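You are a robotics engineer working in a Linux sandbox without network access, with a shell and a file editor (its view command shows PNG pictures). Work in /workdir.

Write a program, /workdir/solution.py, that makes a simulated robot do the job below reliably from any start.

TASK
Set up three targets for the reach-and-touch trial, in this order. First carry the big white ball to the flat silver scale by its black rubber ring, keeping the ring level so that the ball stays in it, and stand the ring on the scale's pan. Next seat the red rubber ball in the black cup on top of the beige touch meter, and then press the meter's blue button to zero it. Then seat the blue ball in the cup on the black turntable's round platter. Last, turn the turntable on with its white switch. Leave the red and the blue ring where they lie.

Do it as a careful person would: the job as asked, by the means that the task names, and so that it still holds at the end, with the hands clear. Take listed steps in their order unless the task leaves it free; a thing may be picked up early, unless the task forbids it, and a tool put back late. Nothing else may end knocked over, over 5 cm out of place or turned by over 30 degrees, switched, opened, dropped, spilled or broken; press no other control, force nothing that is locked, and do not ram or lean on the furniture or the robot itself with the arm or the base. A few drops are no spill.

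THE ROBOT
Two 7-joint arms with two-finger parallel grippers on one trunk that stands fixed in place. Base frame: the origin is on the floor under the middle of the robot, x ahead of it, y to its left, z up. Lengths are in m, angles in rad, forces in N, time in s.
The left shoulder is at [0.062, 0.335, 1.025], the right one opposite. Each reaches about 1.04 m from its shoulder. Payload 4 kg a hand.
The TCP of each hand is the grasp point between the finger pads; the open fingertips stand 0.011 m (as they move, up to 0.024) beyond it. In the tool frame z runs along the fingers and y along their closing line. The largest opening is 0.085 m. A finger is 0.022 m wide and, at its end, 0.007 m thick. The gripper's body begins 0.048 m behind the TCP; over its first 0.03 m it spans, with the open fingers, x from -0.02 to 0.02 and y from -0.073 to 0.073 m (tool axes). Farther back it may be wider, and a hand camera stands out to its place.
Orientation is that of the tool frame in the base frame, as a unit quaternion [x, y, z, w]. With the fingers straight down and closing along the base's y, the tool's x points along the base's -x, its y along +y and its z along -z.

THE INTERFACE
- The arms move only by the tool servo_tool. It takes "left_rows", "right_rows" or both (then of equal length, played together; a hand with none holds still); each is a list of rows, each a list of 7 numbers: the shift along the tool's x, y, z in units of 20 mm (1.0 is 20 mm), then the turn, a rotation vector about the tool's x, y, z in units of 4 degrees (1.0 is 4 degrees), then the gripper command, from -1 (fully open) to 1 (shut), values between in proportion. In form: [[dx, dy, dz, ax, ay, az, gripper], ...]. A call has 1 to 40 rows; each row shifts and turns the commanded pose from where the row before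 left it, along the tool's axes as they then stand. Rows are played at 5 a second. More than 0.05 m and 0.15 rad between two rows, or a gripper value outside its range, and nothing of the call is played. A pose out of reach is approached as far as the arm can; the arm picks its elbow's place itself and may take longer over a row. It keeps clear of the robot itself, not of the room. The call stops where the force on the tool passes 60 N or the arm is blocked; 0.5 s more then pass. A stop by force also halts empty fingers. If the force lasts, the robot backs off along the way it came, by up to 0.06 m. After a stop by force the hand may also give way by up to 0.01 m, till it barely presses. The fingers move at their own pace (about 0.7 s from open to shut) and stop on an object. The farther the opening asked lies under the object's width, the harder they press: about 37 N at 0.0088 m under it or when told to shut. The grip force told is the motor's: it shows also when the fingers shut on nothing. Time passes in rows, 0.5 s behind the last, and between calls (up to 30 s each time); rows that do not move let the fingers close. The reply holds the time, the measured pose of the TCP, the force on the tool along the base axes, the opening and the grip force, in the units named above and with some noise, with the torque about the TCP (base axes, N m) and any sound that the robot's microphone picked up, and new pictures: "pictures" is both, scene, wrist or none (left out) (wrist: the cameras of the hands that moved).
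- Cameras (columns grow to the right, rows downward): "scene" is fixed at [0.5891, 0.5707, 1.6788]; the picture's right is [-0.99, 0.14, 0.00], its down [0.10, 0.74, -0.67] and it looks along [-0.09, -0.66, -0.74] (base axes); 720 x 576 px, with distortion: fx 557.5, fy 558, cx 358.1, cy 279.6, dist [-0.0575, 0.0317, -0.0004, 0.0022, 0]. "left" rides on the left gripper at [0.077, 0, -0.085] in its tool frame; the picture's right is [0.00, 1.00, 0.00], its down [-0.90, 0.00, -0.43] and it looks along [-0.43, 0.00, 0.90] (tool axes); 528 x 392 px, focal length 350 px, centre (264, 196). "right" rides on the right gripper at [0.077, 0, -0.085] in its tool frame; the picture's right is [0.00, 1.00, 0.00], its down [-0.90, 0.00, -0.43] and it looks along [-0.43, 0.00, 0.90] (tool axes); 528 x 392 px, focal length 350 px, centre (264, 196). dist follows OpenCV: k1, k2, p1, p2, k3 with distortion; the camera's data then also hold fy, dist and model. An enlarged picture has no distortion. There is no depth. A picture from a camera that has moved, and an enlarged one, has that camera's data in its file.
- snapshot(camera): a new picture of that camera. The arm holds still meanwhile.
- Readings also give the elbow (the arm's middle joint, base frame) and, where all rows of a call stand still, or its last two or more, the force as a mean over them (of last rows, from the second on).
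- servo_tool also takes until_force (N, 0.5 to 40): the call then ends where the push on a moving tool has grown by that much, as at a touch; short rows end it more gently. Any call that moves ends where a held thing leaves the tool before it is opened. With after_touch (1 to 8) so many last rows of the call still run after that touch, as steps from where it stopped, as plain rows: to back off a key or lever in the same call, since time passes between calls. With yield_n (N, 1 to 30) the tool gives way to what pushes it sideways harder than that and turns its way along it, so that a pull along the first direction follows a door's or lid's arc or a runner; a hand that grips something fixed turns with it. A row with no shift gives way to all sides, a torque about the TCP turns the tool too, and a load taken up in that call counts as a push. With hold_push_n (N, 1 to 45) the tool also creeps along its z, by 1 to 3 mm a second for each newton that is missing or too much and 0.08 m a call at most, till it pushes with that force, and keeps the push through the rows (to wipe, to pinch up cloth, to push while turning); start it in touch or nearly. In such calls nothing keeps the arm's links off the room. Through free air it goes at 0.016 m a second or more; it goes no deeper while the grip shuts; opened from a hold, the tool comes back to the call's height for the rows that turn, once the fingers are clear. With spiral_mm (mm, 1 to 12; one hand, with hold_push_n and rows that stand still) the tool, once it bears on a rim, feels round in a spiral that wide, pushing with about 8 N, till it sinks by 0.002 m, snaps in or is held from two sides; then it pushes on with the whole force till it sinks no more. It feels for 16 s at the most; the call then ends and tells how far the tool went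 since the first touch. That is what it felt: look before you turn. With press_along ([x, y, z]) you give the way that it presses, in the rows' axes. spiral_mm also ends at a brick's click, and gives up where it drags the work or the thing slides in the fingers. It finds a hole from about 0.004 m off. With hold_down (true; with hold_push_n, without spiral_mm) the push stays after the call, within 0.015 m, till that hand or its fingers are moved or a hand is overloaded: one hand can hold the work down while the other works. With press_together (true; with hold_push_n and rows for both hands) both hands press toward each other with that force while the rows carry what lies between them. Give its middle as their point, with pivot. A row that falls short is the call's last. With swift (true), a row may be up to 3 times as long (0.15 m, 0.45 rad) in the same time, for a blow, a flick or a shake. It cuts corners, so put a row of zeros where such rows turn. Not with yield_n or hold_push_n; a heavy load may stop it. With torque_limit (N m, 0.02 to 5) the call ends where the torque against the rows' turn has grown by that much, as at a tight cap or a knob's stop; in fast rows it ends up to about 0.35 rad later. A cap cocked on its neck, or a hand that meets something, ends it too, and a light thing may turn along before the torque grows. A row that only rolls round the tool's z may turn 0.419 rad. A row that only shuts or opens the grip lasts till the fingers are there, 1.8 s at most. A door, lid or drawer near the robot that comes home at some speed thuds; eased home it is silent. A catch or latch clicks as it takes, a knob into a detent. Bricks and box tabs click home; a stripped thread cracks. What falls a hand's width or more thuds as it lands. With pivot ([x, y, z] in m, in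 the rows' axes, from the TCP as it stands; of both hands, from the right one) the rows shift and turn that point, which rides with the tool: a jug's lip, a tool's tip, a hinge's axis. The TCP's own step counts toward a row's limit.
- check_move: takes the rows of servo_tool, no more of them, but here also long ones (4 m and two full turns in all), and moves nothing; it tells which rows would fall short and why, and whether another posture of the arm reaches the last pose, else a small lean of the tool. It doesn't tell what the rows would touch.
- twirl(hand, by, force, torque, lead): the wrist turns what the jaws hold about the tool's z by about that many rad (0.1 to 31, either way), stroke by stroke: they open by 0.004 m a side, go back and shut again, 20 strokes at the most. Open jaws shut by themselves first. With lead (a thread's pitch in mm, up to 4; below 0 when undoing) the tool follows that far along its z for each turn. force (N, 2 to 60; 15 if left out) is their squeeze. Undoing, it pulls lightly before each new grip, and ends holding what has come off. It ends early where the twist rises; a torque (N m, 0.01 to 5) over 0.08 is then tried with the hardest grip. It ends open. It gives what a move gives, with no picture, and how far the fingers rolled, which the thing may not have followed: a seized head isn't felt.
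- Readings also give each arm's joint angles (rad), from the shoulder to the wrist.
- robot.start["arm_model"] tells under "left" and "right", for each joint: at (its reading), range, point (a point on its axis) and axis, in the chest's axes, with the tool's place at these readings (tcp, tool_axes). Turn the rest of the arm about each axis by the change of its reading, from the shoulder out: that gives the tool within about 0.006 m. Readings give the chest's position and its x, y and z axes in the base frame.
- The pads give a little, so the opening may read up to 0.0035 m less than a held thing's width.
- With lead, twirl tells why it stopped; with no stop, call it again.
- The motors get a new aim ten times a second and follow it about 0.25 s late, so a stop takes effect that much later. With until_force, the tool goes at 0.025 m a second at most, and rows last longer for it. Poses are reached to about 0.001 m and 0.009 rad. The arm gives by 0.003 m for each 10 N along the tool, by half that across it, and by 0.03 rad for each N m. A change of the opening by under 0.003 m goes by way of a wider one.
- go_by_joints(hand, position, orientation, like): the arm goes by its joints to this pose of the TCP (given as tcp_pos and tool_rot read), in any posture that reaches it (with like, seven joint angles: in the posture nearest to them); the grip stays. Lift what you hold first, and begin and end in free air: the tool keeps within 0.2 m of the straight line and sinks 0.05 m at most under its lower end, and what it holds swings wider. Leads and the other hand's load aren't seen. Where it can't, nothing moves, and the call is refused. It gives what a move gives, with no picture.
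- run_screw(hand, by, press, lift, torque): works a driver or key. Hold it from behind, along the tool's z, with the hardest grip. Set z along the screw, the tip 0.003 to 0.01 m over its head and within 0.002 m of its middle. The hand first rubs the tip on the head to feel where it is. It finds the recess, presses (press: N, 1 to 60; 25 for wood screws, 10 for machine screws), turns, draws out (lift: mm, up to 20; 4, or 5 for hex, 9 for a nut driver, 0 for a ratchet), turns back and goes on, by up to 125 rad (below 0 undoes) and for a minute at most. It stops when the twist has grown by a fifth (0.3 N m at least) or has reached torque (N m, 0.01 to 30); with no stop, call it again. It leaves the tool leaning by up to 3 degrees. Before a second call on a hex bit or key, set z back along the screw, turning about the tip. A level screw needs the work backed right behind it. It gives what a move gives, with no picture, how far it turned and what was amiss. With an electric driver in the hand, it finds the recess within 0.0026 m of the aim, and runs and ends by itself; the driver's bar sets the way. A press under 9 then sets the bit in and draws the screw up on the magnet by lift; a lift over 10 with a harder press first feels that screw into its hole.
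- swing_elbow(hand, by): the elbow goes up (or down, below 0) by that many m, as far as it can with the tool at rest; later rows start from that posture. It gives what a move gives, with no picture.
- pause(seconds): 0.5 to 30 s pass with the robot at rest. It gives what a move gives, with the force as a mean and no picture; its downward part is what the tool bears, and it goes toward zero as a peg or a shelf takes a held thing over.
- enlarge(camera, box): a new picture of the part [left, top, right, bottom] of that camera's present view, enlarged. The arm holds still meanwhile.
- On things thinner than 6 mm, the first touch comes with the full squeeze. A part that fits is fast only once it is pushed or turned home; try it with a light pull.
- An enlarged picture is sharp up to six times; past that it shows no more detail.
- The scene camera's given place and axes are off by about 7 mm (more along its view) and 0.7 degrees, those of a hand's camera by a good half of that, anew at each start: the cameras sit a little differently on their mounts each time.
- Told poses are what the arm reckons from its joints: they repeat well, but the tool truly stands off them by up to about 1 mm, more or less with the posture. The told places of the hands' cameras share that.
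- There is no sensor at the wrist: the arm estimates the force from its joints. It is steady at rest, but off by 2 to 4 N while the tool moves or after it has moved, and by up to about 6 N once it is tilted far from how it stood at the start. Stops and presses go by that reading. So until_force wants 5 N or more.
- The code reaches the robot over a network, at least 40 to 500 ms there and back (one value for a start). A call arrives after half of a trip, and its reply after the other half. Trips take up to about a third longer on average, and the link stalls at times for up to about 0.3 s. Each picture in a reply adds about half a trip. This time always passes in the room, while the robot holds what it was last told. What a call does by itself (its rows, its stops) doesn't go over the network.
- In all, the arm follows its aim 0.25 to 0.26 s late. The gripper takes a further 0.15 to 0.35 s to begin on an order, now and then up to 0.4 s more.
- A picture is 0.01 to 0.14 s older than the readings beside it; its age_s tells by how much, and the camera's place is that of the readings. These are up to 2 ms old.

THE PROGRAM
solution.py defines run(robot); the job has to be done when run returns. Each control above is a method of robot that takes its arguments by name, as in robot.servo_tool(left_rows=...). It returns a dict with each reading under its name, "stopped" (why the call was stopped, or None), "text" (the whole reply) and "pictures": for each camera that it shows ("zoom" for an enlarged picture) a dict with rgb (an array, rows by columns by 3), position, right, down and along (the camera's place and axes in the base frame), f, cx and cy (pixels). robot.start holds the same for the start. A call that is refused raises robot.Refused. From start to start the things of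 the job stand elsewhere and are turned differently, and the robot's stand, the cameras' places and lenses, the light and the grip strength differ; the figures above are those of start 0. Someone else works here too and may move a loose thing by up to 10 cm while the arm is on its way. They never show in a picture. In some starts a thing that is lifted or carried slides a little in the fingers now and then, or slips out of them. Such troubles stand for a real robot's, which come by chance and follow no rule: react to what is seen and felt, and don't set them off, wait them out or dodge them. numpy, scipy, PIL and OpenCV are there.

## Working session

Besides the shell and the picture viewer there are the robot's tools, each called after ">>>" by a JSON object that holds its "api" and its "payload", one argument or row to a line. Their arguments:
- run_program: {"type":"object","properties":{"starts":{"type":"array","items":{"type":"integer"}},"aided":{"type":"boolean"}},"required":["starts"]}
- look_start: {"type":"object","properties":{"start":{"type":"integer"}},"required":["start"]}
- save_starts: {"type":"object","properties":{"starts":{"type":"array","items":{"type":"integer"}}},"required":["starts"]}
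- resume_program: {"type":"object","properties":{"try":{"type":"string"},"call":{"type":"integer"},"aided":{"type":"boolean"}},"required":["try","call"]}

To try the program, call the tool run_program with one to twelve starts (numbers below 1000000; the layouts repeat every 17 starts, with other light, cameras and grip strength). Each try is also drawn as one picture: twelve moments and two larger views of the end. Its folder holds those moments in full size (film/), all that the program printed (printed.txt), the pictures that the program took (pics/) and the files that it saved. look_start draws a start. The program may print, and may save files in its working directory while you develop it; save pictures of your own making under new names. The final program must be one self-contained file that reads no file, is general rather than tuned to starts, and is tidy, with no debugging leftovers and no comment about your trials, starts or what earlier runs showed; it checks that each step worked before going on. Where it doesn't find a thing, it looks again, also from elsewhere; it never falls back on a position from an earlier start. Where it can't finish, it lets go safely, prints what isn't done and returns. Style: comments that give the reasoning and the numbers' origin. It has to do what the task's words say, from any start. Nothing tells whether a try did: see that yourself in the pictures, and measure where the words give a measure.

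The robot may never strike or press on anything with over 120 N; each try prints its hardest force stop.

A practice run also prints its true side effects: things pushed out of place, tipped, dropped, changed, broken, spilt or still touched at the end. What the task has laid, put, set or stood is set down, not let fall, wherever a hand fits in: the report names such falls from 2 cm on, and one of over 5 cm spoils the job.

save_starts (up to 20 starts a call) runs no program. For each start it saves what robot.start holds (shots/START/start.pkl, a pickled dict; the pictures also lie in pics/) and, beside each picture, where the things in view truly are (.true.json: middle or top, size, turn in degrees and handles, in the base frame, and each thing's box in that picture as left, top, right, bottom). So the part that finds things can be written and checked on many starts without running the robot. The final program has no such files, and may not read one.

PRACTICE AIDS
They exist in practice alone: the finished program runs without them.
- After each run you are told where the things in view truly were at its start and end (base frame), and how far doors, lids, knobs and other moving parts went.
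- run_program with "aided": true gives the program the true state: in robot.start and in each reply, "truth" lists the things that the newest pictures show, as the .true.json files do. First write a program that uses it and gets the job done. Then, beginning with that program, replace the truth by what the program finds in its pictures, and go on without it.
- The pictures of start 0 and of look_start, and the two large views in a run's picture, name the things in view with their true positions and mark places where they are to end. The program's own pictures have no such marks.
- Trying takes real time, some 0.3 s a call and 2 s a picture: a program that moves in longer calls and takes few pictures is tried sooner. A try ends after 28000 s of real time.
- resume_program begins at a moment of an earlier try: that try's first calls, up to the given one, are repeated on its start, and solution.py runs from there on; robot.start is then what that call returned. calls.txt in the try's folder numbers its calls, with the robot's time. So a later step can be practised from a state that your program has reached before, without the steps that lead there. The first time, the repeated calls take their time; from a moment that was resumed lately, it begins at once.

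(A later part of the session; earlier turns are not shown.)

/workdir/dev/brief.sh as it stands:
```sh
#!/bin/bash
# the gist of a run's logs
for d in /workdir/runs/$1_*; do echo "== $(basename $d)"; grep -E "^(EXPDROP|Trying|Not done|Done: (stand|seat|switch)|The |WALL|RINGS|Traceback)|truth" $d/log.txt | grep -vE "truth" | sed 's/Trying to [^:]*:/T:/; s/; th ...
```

>>> {"api": "run_program", "payload": {
  "starts": [147,148,149,150,151,152],
  "aided": true
}}

```text
start 147: the program ran to its end; ended at 482 s after 241 calls; force stops 0; side effects: ball ring tipped; ball ring was dropped, not set down; rubber ball ring was let fall 5 cm into its place; picture: runs/034_start147/film.png
truly, at the start (base frame, m): rubber ball ring middle [0.71, -0.27, 0.857], turned -90.0 degrees; bench scale pan top [0.488, 0.065, 0.868], turned -90.0 degrees; red ball middle [0.52, -0.23, 0.88], turned -90.0 degrees; touch meter seat top [0.76, -0.02, 0.917], turned -90.0 degrees; zero button middle [0.629, -0.065, 0.909], slid to -0.0 (shut 0.0, open 0.004); blue ball middle [0.48, 0.23, 0.878], turned -90.0 degrees; turntable cup top [0.775, 0.195, 0.914], turned -90.0 degrees; turntable switch middle [0.622, 0.32, 0.905], turned to -25.0 degrees (shut -25.0, open 25.0); rubber ball ring middle [0.48, 0.23, 0.857], turned -90.0 degrees; bench scale middle [0.47, 0.065, 0.859], turned -90.0 degrees; speed dial middle [0.628, 0.17, 0.91], turned to -50.0 degrees (shut -50.0, open 50.0); bench scale tare button middle [0.384, 0.01, 0.869], slid to -0.0 (shut 0.0, open 0.002); touch meter switch middle [0.633, 0.028, 0.91], turned to 25.0 degrees (shut -25.0, open 25.0); turntable platter middle [0.775, 0.232, 0.906], turned to 0.0 degrees (shut 0.0, open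 360.0)
truly, at the end (base frame, m): rubber ball ring middle [0.594, -0.099, 0.887], turned -70.0 degrees; bench scale pan top [0.488, 0.065, 0.868], turned -90.0 degrees; red ball middle [0.52, -0.23, 0.88], turned -90.0 degrees; touch meter seat top [0.76, -0.02, 0.918], turned -90.0 degrees; zero button middle [0.629, -0.065, 0.909], slid to -0.0 (shut 0.0, open 0.004); blue ball middle [0.48, 0.23, 0.878], turned -90.0 degrees; turntable cup top [0.775, 0.195, 0.914], turned -90.0 degrees; turntable switch middle [0.622, 0.32, 0.905], turned to -25.0 degrees (shut -25.0, open 25.0); white ball middle [0.679, -0.045, 0.95], turned 8.0 degrees; touch meter switch middle [0.633, 0.028, 0.91], turned to 25.0 degrees (shut -25.0, open 25.0); touch meter cup middle [0.76, -0.02, 0.92], slid to -0.0 (shut -0.001, open 0.006); rubber ball ring middle [0.52, -0.23, 0.857], turned -90.0 degrees; reset button middle [0.73, 0.435, 0.899], slid to -0.0 (shut 0.0, open 0.004); speed dial middle [0.628, 0.17, 0.91], turned to -50.0 degrees (shut -50.0, open 50.0); bench scale middle [0.47, 0.065, 0.859], turned -90.0 degrees; touch probe middle [0.46, 0.574, 0.86], turned -90.0 degrees
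truly, parts that move: zero button slides from 0 (shut) to 4 (open) mm: -0 at the start, -0 to -0 on the way, -0 at the end; turntable switch turns from -25 (shut) to 25 (open) degrees: -25 at the start, -25 to -25 on the way, -25 at the end; speed dial turns from -50 (shut) to 50 (open) degrees: -50 at the start, -50 to -50 on the way, -50 at the end; bench scale tare button slides from 0 (shut) to 2 (open) mm: -0 at the start, -0 to -0 on the way, -0 at the end; touch meter switch turns from -25 (shut) to 25 (open) degrees: 25 at the start, 25 to 25 on the way, 25 at the end; turntable platter turns from 0 (shut) to 360 (open) degrees: 0 at the start, 0 to 0 on the way, 0 at the end; touch meter cup slides from -1 (shut) to 6 (open) mm: 0 at the start, 0 to 0 on the way, -0 at the end; reset button slides from 0 (shut) to 4 (open) mm: -0 at the start, -0 to -0 on the way, -0 at the end
Trying to stand the white ball's ring on the scale: practice drop
Trying to stand the white ball's ring on the scale: there is no room for the right hand
Trying to stand the white ball's ring on the scale: the white ball can't be made out from close by
Trying to stand the white ball's ring on the scale: the white ball can't be made out from close by
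Trying to stand the white ball's ring on the scale: the white ball can't be made out from close by
Trying to stand the white ball's ring on the scale: the white ball can't be made out from close by
Not done: stand the white ball's ring on the scale; seat the red ball on the meter; zero the meter; seat the blue ball on the turntable; switch the turntable on

start 148: the program ran to its end; ended at 283 s after 159 calls; force stops 0; side effects: rubber ball ring was let fall 5 cm into its place; picture: runs/034_start148/film.png
truly, at the start (base frame, m): rubber ball ring middle [0.76, -0.27, 0.857], turned -90.0 degrees; bench scale pan top [0.538, 0.016, 0.868], turned -90.0 degrees; red ball middle [0.57, -0.23, 0.88], turned -90.0 degrees; touch meter seat top [0.81, -0.02, 0.917], turned -90.0 degrees; zero button middle [0.679, -0.065, 0.909], slid to -0.0 (shut 0.0, open 0.004); blue ball middle [0.53, 0.23, 0.878], turned -90.0 degrees; turntable cup top [0.825, 0.195, 0.914], turned -90.0 degrees; turntable switch middle [0.672, 0.32, 0.905], turned to -25.0 degrees (shut -25.0, open 25.0); rubber ball ring middle [0.53, 0.23, 0.857], turned -90.0 degrees; bench scale middle [0.52, 0.016, 0.859], turned -90.0 degrees; speed dial middle [0.678, 0.17, 0.91], turned to -50.0 degrees (shut -50.0, open 50.0); bench scale tare button middle [0.434, -0.039, 0.869], slid to -0.0 (shut 0.0, open 0.002); touch meter switch middle [0.683, 0.028, 0.91], turned to 25.0 degrees (shut -25.0, open 25.0)
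truly, at the end (base frame, m): rubber ball ring middle [0.761, -0.272, 0.857], turned -96.0 degrees; bench scale pan top [0.538, 0.016, 0.868], turned -90.0 degrees; red ball middle [0.57, -0.23, 0.88], turned -90.0 degrees; touch meter seat top [0.81, -0.02, 0.917], turned -90.0 degrees; zero button middle [0.679, -0.065, 0.909], slid to -0.0 (shut 0.0, open 0.004); blue ball middle [0.53, 0.23, 0.878], turned -90.0 degrees; turntable cup top [0.825, 0.195, 0.914], turned -90.0 degrees; turntable switch middle [0.672, 0.32, 0.905], turned to -25.0 degrees (shut -25.0, open 25.0); rubber ball ring middle [0.57, -0.23, 0.857], turned -90.0 degrees; touch probe middle [0.51, 0.525, 0.86], turned -90.0 degrees; touch meter cup middle [0.81, -0.02, 0.92], slid to 0.0 (shut -0.001, open 0.006); touch meter switch middle [0.683, 0.028, 0.91], turned to 25.0 degrees (shut -25.0, open 25.0); rubber ball ring middle [0.53, 0.23, 0.857], turned -90.0 degrees; speed dial middle [0.678, 0.17, 0.91], turned to -50.0 degrees (shut -50.0, open 50.0); white ball middle [1.03, -0.134, 0.9], turned 149.0 degrees; bench scale middle [0.52, 0.016, 0.859], turned -90.0 degrees
truly, parts that move: zero button slides from 0 (shut) to 4 (open) mm: -0 at the start, -0 to -0 on the way, -0 at the end; turntable switch turns from -25 (shut) to 25 (open) degrees: -25 at the start, -25 to -25 on the way, -25 at the end; speed dial turns from -50 (shut) to 50 (open) degrees: -50 at the start, -50 to -50 on the way, -50 at the end; bench scale tare button slides from 0 (shut) to 2 (open) mm: -0 at the start, -0 to -0 on the way, -0 at the end; touch meter switch turns from -25 (shut) to 25 (open) degrees: 25 at the start, 25 to 25 on the way, 25 at the end; turntable platter turns from 0 (shut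) to 360 (open) degrees: 0 at the start, 0 to 0 on the way, 0 at the end; touch meter cup slides from -1 (shut) to 6 (open) mm: 0 at the start, 0 to 0 on the way, 0 at the end; reset button slides from 0 (shut) to 4 (open) mm: -0 at the start, -0 to -0 on the way, -0 at the end
Trying to stand the white ball's ring on the scale: the right hand was stopped: stopped in row 8 (right hand): the held thing left the tool; the commanded pose is now the measured one
Trying to stand the white ball's ring on the scale: the right hand was stopped: stopped in row 4 (right hand): the held thing left the tool; the commanded pose is now the measured one
Trying to stand the white ball's ring on the scale: the right hand was stopped: stopped in row 3 (right hand): the held thing left the tool; the commanded pose is now the measured one
Trying to stand the white ball's ring on the scale: the fingers get no hold on the white ball
Trying to stand the white ball's ring on the scale: there is no room for the right hand
Trying to stand the white ball's ring on the scale: there is no room for the right hand
Not done: stand the white ball's ring on the scale; seat the red ball on the meter; zero the meter; seat the blue ball on the turntable; switch the turntable on

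start 149: the program ran to its end; ended at 272 s after 133 calls; force stops 0; side effects: ball ring was dropped, not set down; rubber ball ring was let fall 5 cm into its place; picture: runs/034_start149/film.png
truly, at the start (base frame, m): rubber ball ring middle [0.71, -0.27, 0.857], turned -90.0 degrees; bench scale pan top [0.419, -0.02, 0.868], turned -90.0 degrees; red ball middle [0.52, -0.23, 0.88], turned -90.0 degrees; touch meter seat top [0.76, -0.02, 0.917], turned -90.0 degrees; zero button middle [0.629, -0.065, 0.909], slid to -0.0 (shut 0.0, open 0.004); blue ball middle [0.48, 0.23, 0.878], turned -90.0 degrees; turntable cup top [0.775, 0.195, 0.914], turned -90.0 degrees; turntable switch middle [0.622, 0.32, 0.905], turned to -25.0 degrees (shut -25.0, open 25.0); bench scale tare button middle [0.315, -0.075, 0.869], slid to -0.0 (shut 0.0, open 0.002); bench scale middle [0.401, -0.02, 0.859], turned -90.0 degrees; rubber ball ring middle [0.52, -0.23, 0.857], turned -90.0 degrees; rubber ball ring middle [0.48, 0.23, 0.857], turned -90.0 degrees; touch meter switch middle [0.633, 0.028, 0.91], turned to 25.0 degrees (shut -25.0, open 25.0); speed dial middle [0.628, 0.17, 0.91], turned to -50.0 degrees (shut -50.0, open 50.0); white ball middle [0.71, -0.27, 0.902], turned -90.0 degrees; touch meter cup middle [0.76, -0.02, 0.92], slid to 0.0 (shut -0.001, open 0.006)
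truly, at the end (base frame, m): rubber ball ring middle [0.505, -0.103, 0.87], turned -73.0 degrees; bench scale pan top [0.419, -0.021, 0.868], turned -90.0 degrees; red ball middle [0.52, -0.23, 0.88], turned -90.0 degrees; touch meter seat top [0.76, -0.02, 0.917], turned -90.0 degrees; zero button middle [0.629, -0.065, 0.909], slid to -0.0 (shut 0.0, open 0.004); blue ball middle [0.48, 0.23, 0.878], turned -90.0 degrees; turntable cup top [0.775, 0.195, 0.914], turned -90.0 degrees; turntable switch middle [0.622, 0.32, 0.905], turned to -25.0 degrees (shut -25.0, open 25.0); rubber ball ring middle [0.52, -0.23, 0.857], turned -90.0 degrees; touch meter switch middle [0.633, 0.028, 0.91], turned to 25.0 degrees (shut -25.0, open 25.0); bench scale middle [0.401, -0.021, 0.859], turned -90.0 degrees; bench scale tare button middle [0.315, -0.076, 0.869], slid to -0.0 (shut 0.0, open 0.002); touch meter cup middle [0.76, -0.02, 0.92], slid to 0.0 (shut -0.001, open 0.006); touch probe middle [0.391, 0.489, 0.86], turned -90.0 degrees; white ball middle [0.55, 0.205, 0.9], turned -1.0 degrees; rubber ball ring middle [0.48, 0.23, 0.857], turned -90.0 degrees
truly, parts that move: zero button slides from 0 (shut) to 4 (open) mm: -0 at the start, -0 to -0 on the way, -0 at the end; turntable switch turns from -25 (shut) to 25 (open) degrees: -25 at the start, -25 to -25 on the way, -25 at the end; bench scale tare button slides from 0 (shut) to 2 (open) mm: -0 at the start, -0 to -0 on the way, -0 at the end; touch meter switch turns from -25 (shut) to 25 (open) degrees: 25 at the start, 25 to 25 on the way, 25 at the end; speed dial turns from -50 (shut) to 50 (open) degrees: -50 at the start, -50 to -50 on the way, -50 at the end; touch meter cup slides from -1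 (shut) to 6 (open) mm: 0 at the start, 0 to 0 on the way, 0 at the end; turntable platter turns from 0 (shut) to 360 (open) degrees: 0 at the start, 0 to 0 on the way, 0 at the end
Trying to stand the white ball's ring on the scale: practice drop
Trying to stand the white ball's ring on the scale: the fingers get no hold on the empty ring
Trying to stand the white ball's ring on the scale: the right hand was stopped: stopped in row 2 (right hand): the force on the tool changed by as much as was asked; the commanded pose now lies on the
Trying to stand the white ball's ring on the scale: the right hand was stopped: stopped in row 2 (right hand): the force on the tool changed by as much as was asked; the commanded pose now lies on the
Trying to stand the white ball's ring on the scale: the fingers get no hold on the empty ring
Trying to stand the white ball's ring on the scale: the fingers get no hold on the empty ring
Not done: stand the white ball's ring on the scale; seat the red ball on the meter; zero the meter; seat the blue ball on the turntable; switch the turntable on

start 150: the program ran to its end; ended at 241 s after 164 calls; force stops 0; side effects: ball ring was dropped, not set down; rubber ball ring was let fall 6 cm into its place; picture: runs/034_start150/film.png
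truly, at the start (base frame, m): rubber ball ring middle [0.66, -0.27, 0.857], turned -90.0 degrees; bench scale pan top [0.438, -0.056, 0.868], turned -90.0 degrees; red ball middle [0.47, -0.23, 0.88], turned -90.0 degrees; touch meter seat top [0.71, -0.02, 0.917], turned -90.0 degrees; zero button middle [0.579, -0.065, 0.909], slid to -0.0 (shut 0.0, open 0.004); blue ball middle [0.43, 0.23, 0.878], turned -90.0 degrees; turntable cup top [0.725, 0.195, 0.914], turned -90.0 degrees; turntable switch middle [0.572, 0.32, 0.905], turned to -25.0 degrees (shut -25.0, open 25.0); rubber ball ring middle [0.43, 0.23, 0.857], turned -90.0 degrees; bench scale tare button middle [0.334, -0.111, 0.869], slid to -0.0 (shut 0.0, open 0.002); speed dial middle [0.578, 0.17, 0.91], turned to -50.0 degrees (shut -50.0, open 50.0); bench scale middle [0.42, -0.056, 0.859], turned -90.0 degrees; touch meter switch middle [0.583, 0.028, 0.91], turned to 25.0 degrees (shut -25.0, open 25.0); rubber ball ring middle [0.47, -0.23, 0.857], turned -90.0 degrees
truly, at the end (base frame, m): rubber ball ring middle [0.545, -0.162, 0.866], turned -78.0 degrees; bench scale pan top [0.438, -0.056, 0.868], turned -90.0 degrees; red ball middle [0.47, -0.23, 0.88], turned -90.0 degrees; touch meter seat top [0.71, -0.02, 0.917], turned -90.0 degrees; zero button middle [0.579, -0.065, 0.909], slid to -0.0 (shut 0.0, open 0.004); blue ball middle [0.43, 0.23, 0.878], turned -90.0 degrees; turntable cup top [0.725, 0.195, 0.914], turned -90.0 degrees; turntable switch middle [0.572, 0.32, 0.905], turned to -25.0 degrees (shut -25.0, open 25.0); white ball middle [0.552, -0.171, 0.911], turned -80.0 degrees; rubber ball ring middle [0.47, -0.23, 0.857], turned -90.0 degrees; touch meter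 switch middle [0.583, 0.028, 0.91], turned to 25.0 degrees (shut -25.0, open 25.0); touch meter cup middle [0.71, -0.02, 0.92], slid to 0.0 (shut -0.001, open 0.006); bench scale middle [0.42, -0.056, 0.859], turned -90.0 degrees; bench scale tare button middle [0.334, -0.111, 0.869], slid to -0.0 (shut 0.0, open 0.002); touch probe middle [0.41, 0.453, 0.86], turned -90.0 degrees; speed dial middle [0.578, 0.17, 0.91], turned to -50.0 degrees (shut -50.0, open 50.0)
truly, parts that move: zero button slides from 0 (shut) to 4 (open) mm: -0 at the start, -0 to -0 on the way, -0 at the end; turntable switch turns from -25 (shut) to 25 (open) degrees: -25 at the start, -25 to -25 on the way, -25 at the end; bench scale tare button slides from 0 (shut) to 2 (open) mm: -0 at the start, -0 to -0 on the way, -0 at the end; speed dial turns from -50 (shut) to 50 (open) degrees: -50 at the start, -50 to -50 on the way, -50 at the end; touch meter switch turns from -25 (shut) to 25 (open) degrees: 25 at the start, 25 to 25 on the way, 25 at the end; turntable platter turns from 0 (shut) to 360 (open) degrees: 0 at the start, 0 to 0 on the way, 0 at the end; touch meter cup slides from -1 (shut) to 6 (open) mm: 0 at the start, 0 to 0 on the way, 0 at the end
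Trying to stand the white ball's ring on the scale: practice drop
Trying to stand the white ball's ring on the scale: the right hand was stopped: stopped in row 4 (right hand): the held thing left the tool; the commanded pose is now the measured one
Trying to stand the white ball's ring on the scale: the right hand was stopped: stopped in row 3 (right hand): the held thing left the tool; the commanded pose is now the measured one
Trying to stand the white ball's ring on the scale: the right hand was stopped: stopped in row 4 (right hand): the held thing left the tool; the commanded pose is now the measured one
Trying to stand the white ball's ring on the scale: the right hand was stopped: stopped in row 3 (right hand): the held thing left the tool; the commanded pose is now the measured one
Trying to stand the white ball's ring on the scale: the ring under the white ball can't be made out
Not done: stand the white ball's ring on the scale; seat the red ball on the meter; zero the meter; seat the blue ball on the turntable; switch the turntable on

start 151: the program ran to its end; ended at 551 s after 251 calls; force stops 0; side effects: red ball on the floor; red ball was dropped, not set down; picture: runs/034_start151/film.png
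truly, at the start (base frame, m): rubber ball ring middle [0.66, -0.32, 0.857], turned -90.0 degrees; bench scale pan top [0.438, -0.116, 0.868], turned -90.0 degrees; red ball middle [0.47, -0.28, 0.88], turned -90.0 degrees; touch meter seat top [0.71, -0.07, 0.917], turned -90.0 degrees; zero button middle [0.579, -0.115, 0.909], slid to -0.0 (shut 0.0, open 0.004); blue ball middle [0.43, 0.18, 0.878], turned -90.0 degrees; turntable cup top [0.725, 0.145, 0.914], turned -90.0 degrees; turntable switch middle [0.572, 0.27, 0.905], turned to -25.0 degrees (shut -25.0, open 25.0); bench scale middle [0.42, -0.116, 0.859], turned -90.0 degrees; bench scale tare button middle [0.334, -0.171, 0.869], slid to -0.0 (shut 0.0, open 0.002); touch meter switch middle [0.583, -0.022, 0.91], turned to 25.0 degrees (shut -25.0, open 25.0); rubber ball ring middle [0.47, -0.28, 0.857], turned -90.0 degrees; rubber ball ring middle [0.43, 0.18, 0.857], turned -90.0 degrees; speed dial middle [0.578, 0.12, 0.91], turned to -50.0 degrees (shut -50.0, open 50.0); touch meter cup middle [0.71, -0.07, 0.92], slid to 0.0 (shut -0.001, open 0.006); white ball middle [0.66, -0.32, 0.902], turned -90.0 degrees
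truly, at the end (base frame, m): rubber ball ring middle [0.442, -0.119, 0.875], turned -80.0 degrees; touch meter seat top [0.71, -0.07, 0.917], turned -90.0 degrees; zero button middle [0.579, -0.115, 0.909], slid to -0.0 (shut 0.0, open 0.004); blue ball middle [0.43, 0.181, 0.878], turned -90.0 degrees; turntable cup top [0.725, 0.145, 0.914], turned -90.0 degrees; turntable switch middle [0.572, 0.27, 0.905], turned to -25.0 degrees (shut -25.0, open 25.0); white ball middle [0.442, -0.119, 0.92], turned -96.0 degrees; reset button middle [0.68, 0.385, 0.899], slid to -0.0 (shut 0.0, open 0.004); roll timer switch middle [0.673, 0.455, 0.9], turned to -25.0 degrees (shut -25.0, open 25.0); touch meter switch middle [0.583, -0.022, 0.91], turned to 25.0 degrees (shut -25.0, open 25.0); bench scale middle [0.42, -0.116, 0.859], turned -90.0 degrees; speed dial middle [0.578, 0.12, 0.91], turned to -50.0 degrees (shut -50.0, open 50.0); turntable platter middle [0.725, 0.182, 0.906], turned to 0.0 degrees (shut 0.0, open 360.0); touch meter cup middle [0.71, -0.07, 0.92], slid to 0.0 (shut -0.001, open 0.006); bench scale tare button middle [0.334, -0.171, 0.869], slid to -0.0 (shut 0.0, open 0.002); wooden ball middle [0.602, 0.599, 0.879], turned -90.0 degrees
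truly, parts that move: zero button slides from 0 (shut) to 4 (open) mm: -0 at the start, -0 to -0 on the way, -0 at the end; turntable switch turns from -25 (shut) to 25 (open) degrees: -25 at the start, -25 to -25 on the way, -25 at the end; bench scale tare button slides from 0 (shut) to 2 (open) mm: -0 at the start, -0 to -0 on the way, -0 at the end; touch meter switch turns from -25 (shut) to 25 (open) degrees: 25 at the start, 25 to 25 on the way, 25 at the end; speed dial turns from -50 (shut) to 50 (open) degrees: -50 at the start, -50 to -50 on the way, -50 at the end; touch meter cup slides from -1 (shut) to 6 (open) mm: 0 at the start, 0 to 0 on the way, 0 at the end; turntable platter turns from 0 (shut) to 360 (open) degrees: 0 at the start, 0 to 0 on the way, 0 at the end; reset button slides from 0 (shut) to 4 (open) mm: -0 at the start, -0 to -0 on the way, -0 at the end
Trying to stand the white ball's ring on the scale: practice drop
Trying to seat the red ball on the meter: practice drop
Trying to seat the red ball on the meter: not found anywhere: red
Trying to seat the red ball on the meter: not found anywhere: red
Trying to seat the red ball on the meter: not found anywhere: red
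Trying to seat the red ball on the meter: not found anywhere: red
Trying to seat the red ball on the meter: not found anywhere: red
Not done: seat the red ball on the meter; zero the meter; seat the blue ball on the turntable; switch the turntable on

start 152: the program ran to its end; ended at 304 s after 167 calls; force stops 0; side effects: none; picture: runs/034_start152/film.png
truly, at the start (base frame, m): rubber ball ring middle [0.71, -0.27, 0.857], turned -90.0 degrees; bench scale pan top [0.488, -0.083, 0.868], turned -90.0 degrees; red ball middle [0.52, -0.23, 0.88], turned -90.0 degrees; touch meter seat top [0.76, -0.02, 0.917], turned -90.0 degrees; zero button middle [0.629, -0.065, 0.909], slid to -0.0 (shut 0.0, open 0.004); blue ball middle [0.48, 0.23, 0.878], turned -90.0 degrees; turntable cup top [0.775, 0.195, 0.914], turned -90.0 degrees; turntable switch middle [0.622, 0.32, 0.905], turned to -25.0 degrees (shut -25.0, open 25.0); rubber ball ring middle [0.48, 0.23, 0.857], turned -90.0 degrees; speed dial middle [0.628, 0.17, 0.91], turned to -50.0 degrees (shut -50.0, open 50.0); bench scale tare button middle [0.384, -0.138, 0.869], slid to -0.0 (shut 0.0, open 0.002); touch meter switch middle [0.633, 0.028, 0.91], turned to 25.0 degrees (shut -25.0, open 25.0); bench scale middle [0.47, -0.083, 0.859], turned -90.0 degrees; touch probe middle [0.46, 0.426, 0.86], turned -90.0 degrees; rubber ball ring middle [0.52, -0.23, 0.857], turned -90.0 degrees; turntable platter middle [0.775, 0.232, 0.906], turned to 0.0 degrees (shut 0.0, open 360.0)
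truly, at the end (base frame, m): rubber ball ring middle [0.708, -0.274, 0.857], turned -101.0 degrees; bench scale pan top [0.488, -0.083, 0.868], turned -90.0 degrees; red ball middle [0.52, -0.23, 0.88], turned -90.0 degrees; touch meter seat top [0.76, -0.02, 0.917], turned -90.0 degrees; zero button middle [0.629, -0.065, 0.909], slid to -0.0 (shut 0.0, open 0.004); blue ball middle [0.478, 0.235, 0.878], turned -91.0 degrees; turntable cup top [0.775, 0.195, 0.914], turned -90.0 degrees; turntable switch middle [0.622, 0.32, 0.905], turned to -25.0 degrees (shut -25.0, open 25.0); white ball middle [0.503, 0.163, 0.9], turned -61.0 degrees; speed dial middle [0.628, 0.17, 0.91], turned to -50.0 degrees (shut -50.0, open 50.0); rubber ball ring middle [0.479, 0.232, 0.857], turned -91.0 degrees; touch meter switch middle [0.633, 0.028, 0.91], turned to 25.0 degrees (shut -25.0, open 25.0); touch probe middle [0.46, 0.426, 0.86], turned -90.0 degrees; bench scale middle [0.47, -0.083, 0.859], turned -90.0 degrees; turntable platter middle [0.775, 0.232, 0.906], turned to 0.0 degrees (shut 0.0, open 360.0); touch meter cup middle [0.76, -0.02, 0.92], slid to 0.0 (shut -0.001, open 0.006)
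truly, parts that move: zero button slides from 0 (shut) to 4 (open) mm: -0 at the start, -0 to -0 on the way, -0 at the end; turntable switch turns from -25 (shut) to 25 (open) degrees: -25 at the start, -25 to -25 on the way, -25 at the end; speed dial turns from -50 (shut) to 50 (open) degrees: -50 at the start, -50 to -50 on the way, -50 at the end; bench scale tare button slides from 0 (shut) to 2 (open) mm: -0 at the start, -0 to -0 on the way, -0 at the end; touch meter switch turns from -25 (shut) to 25 (open) degrees: 25 at the start, 25 to 25 on the way, 25 at the end; turntable platter turns from 0 (shut) to 360 (open) degrees: 0 at the start, 0 to 0 on the way, 0 at the end; touch meter cup slides from -1 (shut) to 6 (open) mm: 0 at the start, 0 to 0 on the way, 0 at the end
Trying to stand the white ball's ring on the scale: practice drop
Trying to stand the white ball's ring on the scale: the right hand was stopped: stopped in row 4 (right hand): the held thing left the tool; the commanded pose is now the measured one
Trying to stand the white ball's ring on the scale: the right hand was stopped: stopped in row 3 (right hand): the held thing left the tool; the commanded pose is now the measured one
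Trying to stand the white ball's ring on the scale: the right hand was stopped: stopped in row 4 (right hand): the held thing left the tool; the commanded pose is now the measured one
Trying to stand the white ball's ring on the scale: the right hand was stopped: stopped in row 3 (right hand): the held thing left the tool; the commanded pose is now the measured one
Trying to stand the white ball's ring on the scale: the right hand was stopped: stopped in row 3 (right hand): the held thing left the tool; the commanded pose is now the measured one
Not done: stand the white ball's ring on the scale; seat the red ball on the meter; zero the meter; seat the blue ball on the turntable; switch the turntable on
```

```bash
cd /workdir; n=$(ls runs | tail -1 | cut -c1-3); dev/brief.sh $n
```

```text
== 034_start147
EXPDROP white 0.48 [ 0.5944 -0.1241  0.9496]
T: practice drop
RINGS [ 0.6796 -0.0443  0.9468] [([ 0.5943, -0.0859,  0.857 ])]
T: there is no room for the right hand
T: the white ball can't be made out from close by
T: the white ball can't be made out from close by
T: the white ball can't be made out from close by
T: the white ball can't be made out from close by
Not done: stand the white ball's ring on the scale; seat the red ball on the meter; zero the meter; seat the blue ball on the turn
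== 034_start148
T: the right hand was stopped: stopped in row 8 (right hand): the held thing left the tool
RINGS [ 0.9148 -0.1611  0.8994] [([ 0.7431, -0.2953,  0.857 ])]
WALL 0.0164 38.4
RINGS [ 0.9148 -0.1611  0.8994] [([ 0.7624, -0.2706,  0.857 ])]
T: the right hand was stopped: stopped in row 4 (right hand): the held thing left the tool
RINGS [ 0.9338 -0.1596  0.8997] [([ 0.7625, -0.2704,  0.857 ])]
T: the right hand was stopped: stopped in row 3 (right hand): the held thing left the tool
RINGS [ 1.0085 -0.1377  0.9001] [([ 0.7625, -0.2705,  0.857 ])]
T: the fingers get no hold on the white ball
RINGS [ 1.03   -0.1329  0.9001] [([ 0.7627, -0.2707,  0.857 ])]
T: there is no room for the right hand
RINGS [ 1.0303 -0.133   0.9002] [([ 0.7624, -0.2708,  0.857 ])]
T: there is no room for the right hand
Not done: stand the white ball's ring on the scale; seat the red ball on the meter; zero the meter; seat the blue ball on the turn
== 034_start149
EXPDROP white 0.69 [ 0.5056 -0.1161  0.9334]
T: practice drop
RINGS [0.5514 0.2037 0.9013] [([ 0.506 , -0.1024,  0.857 ])]
WALL 0.0036 0.1
T: the fingers get no hold on the empty ring
RINGS [0.5512 0.204  0.901 ] [([ 0.5039, -0.1075,  0.875 ]), ([ 0.3927, -0.2521,  0.875 ])]
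T: the right hand was stopped: stopped in row 2 (right hand): the force on the tool changed by as much as was asked
RINGS [0.5515 0.2036 0.9013] [([ 0.5035, -0.1152,  0.875 ]), ([ 0.3914, -0.2507,  0.875 ])]
T: the right hand was stopped: stopped in row 2 (right hand): the force on the tool changed by as much as was asked
RINGS [0.5517 0.2036 0.9013] [([ 0.5056, -0.102 ,  0.857 ])]
WALL 0.004 0.0
T: the fingers get no hold on the empty ring
RINGS [0.552  0.2035 0.9009] [([ 0.5057, -0.105 ,  0.875 ])]
WALL 0.0048 0.0
T: the fingers get no hold on the empty ring
Not done: stand the white ball's ring on the scale; seat the red ball on the meter; zero the meter; seat the blue ball on the turn
== 034_start150
EXPDROP white 0.54 [ 0.5324 -0.1712  0.9394]
T: practice drop
RINGS [ 0.547  -0.1709  0.9119] []
RINGS [ 0.547  -0.1709  0.9119] []
RINGS [ 0.547  -0.1709  0.9119] [([ 0.5523, -0.1474,  0.857 ])]
T: the right hand was stopped: stopped in row 4 (right hand): the held thing left the tool
RINGS [ 0.548  -0.172   0.9118] [([ 0.5522, -0.1419,  0.857 ])]
T: the right hand was stopped: stopped in row 3 (right hand): the held thing left the tool
RINGS [ 0.5485 -0.1719  0.9115] [([ 0.5507, -0.1514,  0.857 ])]
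T: the right hand was stopped: stopped in row 4 (right hand): the held thing left the tool
RINGS [ 0.5488 -0.1721  0.9112] [([ 0.557 , -0.1502,  0.857 ])]
T: the right hand was stopped: stopped in row 3 (right hand): the held thing left the tool
RINGS [ 0.5519 -0.1722  0.9117] []
RINGS [ 0.5519 -0.1722  0.9117] []
RINGS [ 0.5519 -0.1722  0.9117] []
T: the ring under the white ball can't be made out
Not done: stand the white ball's ring on the scale; seat the red ball on the meter; zero the meter; seat the blue ball on the turn
== 034_start151
EXPDROP white 0.71 [ 0.4953 -0.1922  0.9342]
T: practice drop
RINGS [0.445  0.1078 0.9007] []
RINGS [0.445  0.1078 0.9007] [([ 0.5034, -0.1751,  0.875 ])]
WALL 0.0168 27.2
RINGS [0.445  0.1078 0.9007] [([ 0.6619, -0.3214,  0.857 ])]
Done: stand the white ball's ring on the scale
EXPDROP red 0.57 [ 0.5733 -0.173   0.9917]
T: practice drop
T: not found anywhere: red
T: not found anywhere: red
T: not found anywhere: red
T: not found anywhere: red
T: not found anywhere: red
Not done: seat the red ball on the meter; zero the meter; seat the blue ball on the turntable; switch the turntable on
== 034_start152
EXPDROP white 0.79 [ 0.5255 -0.1404  0.9288]
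T: practice drop
RINGS [0.4942 0.1566 0.9006] [([ 0.5353, -0.1225,  0.875 ])]
WALL 0.0168 28.6
RINGS [0.4942 0.1566 0.9006] [([ 0.7072, -0.2735,  0.857 ])]
T: the right hand was stopped: stopped in row 4 (right hand): the held thing left the tool
RINGS [0.4962 0.1584 0.9009] [([ 0.707 , -0.2739,  0.857 ])]
T: the right hand was stopped: stopped in row 3 (right hand): the held thing left the tool
RINGS [0.4977 0.1592 0.9006] [([ 0.7068, -0.274 ,  0.857 ])]
T: the right hand was stopped: stopped in row 4 (right hand): the held thing left the tool
RINGS [0.498  0.1596 0.9009] [([ 0.7068, -0.2738,  0.857 ])]
T: the right hand was stopped: stopped in row 3 (right hand): the held thing left the tool
RINGS [0.5    0.1613 0.9004] [([ 0.7071, -0.2738,  0.857 ])]
T: the right hand was stopped: stopped in row 3 (right hand): the held thing left the tool
Not done: stand the white ball's ring on the scale; seat the red ball on the meter; zero the meter; seat the blue ball on the turn
```

```bash
cd /workdir && ls dev && wc -l dev/p_*.py && cat dev/build.sh dev/mkexp.sh dev/ed.py dev/brief.sh && cat dev/p_head.py
```

```text
brief.sh
build.sh
e1.py
e2.py
e3.py
e4.py
e5.py
ed.py
lib0.py
m0.png
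m1.png
m2.png
mkexp.sh
mont.py
off.py
old
p_arm.py
p_head.py
p_job.py
p_see.py
pr.sh
sol_010.py
sol_020.py
stats.py
t1.py
t10.py
t11.py
t12.py
t13.py
t14.py
t15.py
t16.py
t17.py
t18.py
t19.py
t2.py
t20.py
t21.py
t22.py
t23.py
t3.py
t4.py
t5.py
t6.py
t7.py
t8.py
t9.py
tile.py
trailer.py
v.png
v2.png
x1.py
x2.py
x3.py
x4.py
x5.py
x6.py
x7.py
x8.py
x9.py
  300 dev/p_arm.py
   72 dev/p_head.py
  608 dev/p_job.py
  342 dev/p_see.py
 1322 total
#!/bin/bash
cd /workdir; cat dev/p_head.py dev/p_see.py dev/p_arm.py dev/p_job.py > solution.py
if [ "$1" = final ]; then sed -i '/^ *trace(/d' solution.py; else cat dev/trailer.py >> solution.py; fi
python -c "import ast;ast.parse(open('solution.py').read())"
#!/bin/bash
# builds solution.py from the parts with an experiment's run(); $1 = experiment file
cd /workdir; cat dev/p_head.py dev/p_see.py dev/p_arm.py dev/p_job.py $1 dev/trailer.py > solution.py
python -c "import ast;ast.parse(open('solution.py').read())"
def sub(f,a,b):
    s=open(f).read();assert s.count(a)>=1,(f,a);open(f,'w').write(s.replace(a,b))
def cut(f,a,b,new):
    s=open(f).read();i=s.index(a);j=s.index(b,i);open(f,'w').write(s[:i]+new+s[j:])
J='/workdir/dev/p_job.py';A='/workdir/dev/p_arm.py';S='/workdir/dev/p_see.py';H='/workdir/dev/p_head.py'
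#!/bin/bash
# the gist of a run's logs
for d in /workdir/runs/$1_*; do echo "== $(basename $d)"; grep -E "^(EXPDROP|Trying|Not done|Done: (stand|seat|switch)|The |WALL|RINGS|Traceback)|truth" $d/log.txt | grep -vE "truth" | sed 's/Trying to [^:]*:/T:/; s/; the commanded.*//; s/array//g' | cut -c1-130; done
"""Sets up the three targets of the reach-and-touch trial.

The hand cameras survey the table. The right hand carries the white ball by its ring to
the scale, seats the red ball on the touch meter and zeroes the meter; the left hand seats
the blue ball on the turntable and switches that on. Each thing is looked at again just
before the hand gets to it, and each step is checked before the next one begins.

Lengths are in m, forces in N. Yaw and pitch are in degrees. Sizes of things were measured
in rectified pictures and by touch; their places always come from the present pictures.
"""
from collections import deque, namedtuple
from itertools import cycle

import cv2
import numpy as np
from scipy.optimize import least_squares
from scipy.spatial.transform import Rotation

UP = np.array([0.0, 0.0, 1.0])
TABLE = 0.85                        # height of the table's top

RADIUS = {"white": 0.05, "red": 0.03, "blue": 0.028}
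WHITE_ON_RING = 0.052               # from the ring's foot to the middle of the white ball
RING_RADIUS, RING_HEIGHT = 0.0395, 0.014

SCALE_HALF = np.array([0.11, 0.085])    # half its length and half its width
PAN_TOP = TABLE + 0.018
PAN_FROM_SCALE = np.array([0.018, 0])   # in a device's own axes, x runs from front to back
SCALE_PRINT = [[-0.086, 0], [-0.086, -0.055]]           # the display and the tare button

CUP_RADIUS = 0.0395                 # outside; both cups are alike
METER_TOP = TABLE + 0.051
METER_RIM, METER_SEAT = TABLE + 0.075, TABLE + 0.066    # seat: where the ball's foot rests
BUTTON_TOP, BUTTON_SIDE = TABLE + 0.063, 0.02
BUTTON_FROM_CUP = np.array([-0.131, -0.045])
METER_FROM_CUP, METER_HALF = np.array([-0.055, 0]), np.array([0.105, 0.072])

DECK_TOP, PLATTER_TOP = TABLE + 0.046, TABLE + 0.056    # the turntable's lid and platter
PLATTER_RADIUS, CUP_ORBIT = 0.095, 0.045
PLATTER_RIM, PLATTER_SEAT = TABLE + 0.072, TABLE + 0.063
DECK_FROM_PLATTER, DECK_HALF = np.array([-0.036, 0]), np.array([0.14, 0.104])
DISPLAY_FROM_PLATTER = np.array([-0.148, 0.004])
DISPLAY_HALF = np.array([0.013, 0.043])
SWITCH_FROM_PLATTER = np.array([-0.148, 0.080])         # the lever's pivot


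class Trouble(Exception):
    """A step could not be done, or did not work."""


def heading(yaw):
    return np.array([np.cos(np.radians(yaw)), np.sin(np.radians(yaw)), 0.0])


def bearing(vector):
    return np.degrees(np.arctan2(vector[1], vector[0]))


def at_height(point, z):
    return np.array([point[0], point[1], z])


def apart(a, b):
    """The distance of two points as seen from above."""
    return np.hypot(a[0] - b[0], a[1] - b[1])


def offset(origin, yaw, local):
    """Points given by x and y in a thing's own axes, in the base frame."""
    return origin + np.asarray(local) @ np.array([heading(yaw), heading(yaw + 90)])
```

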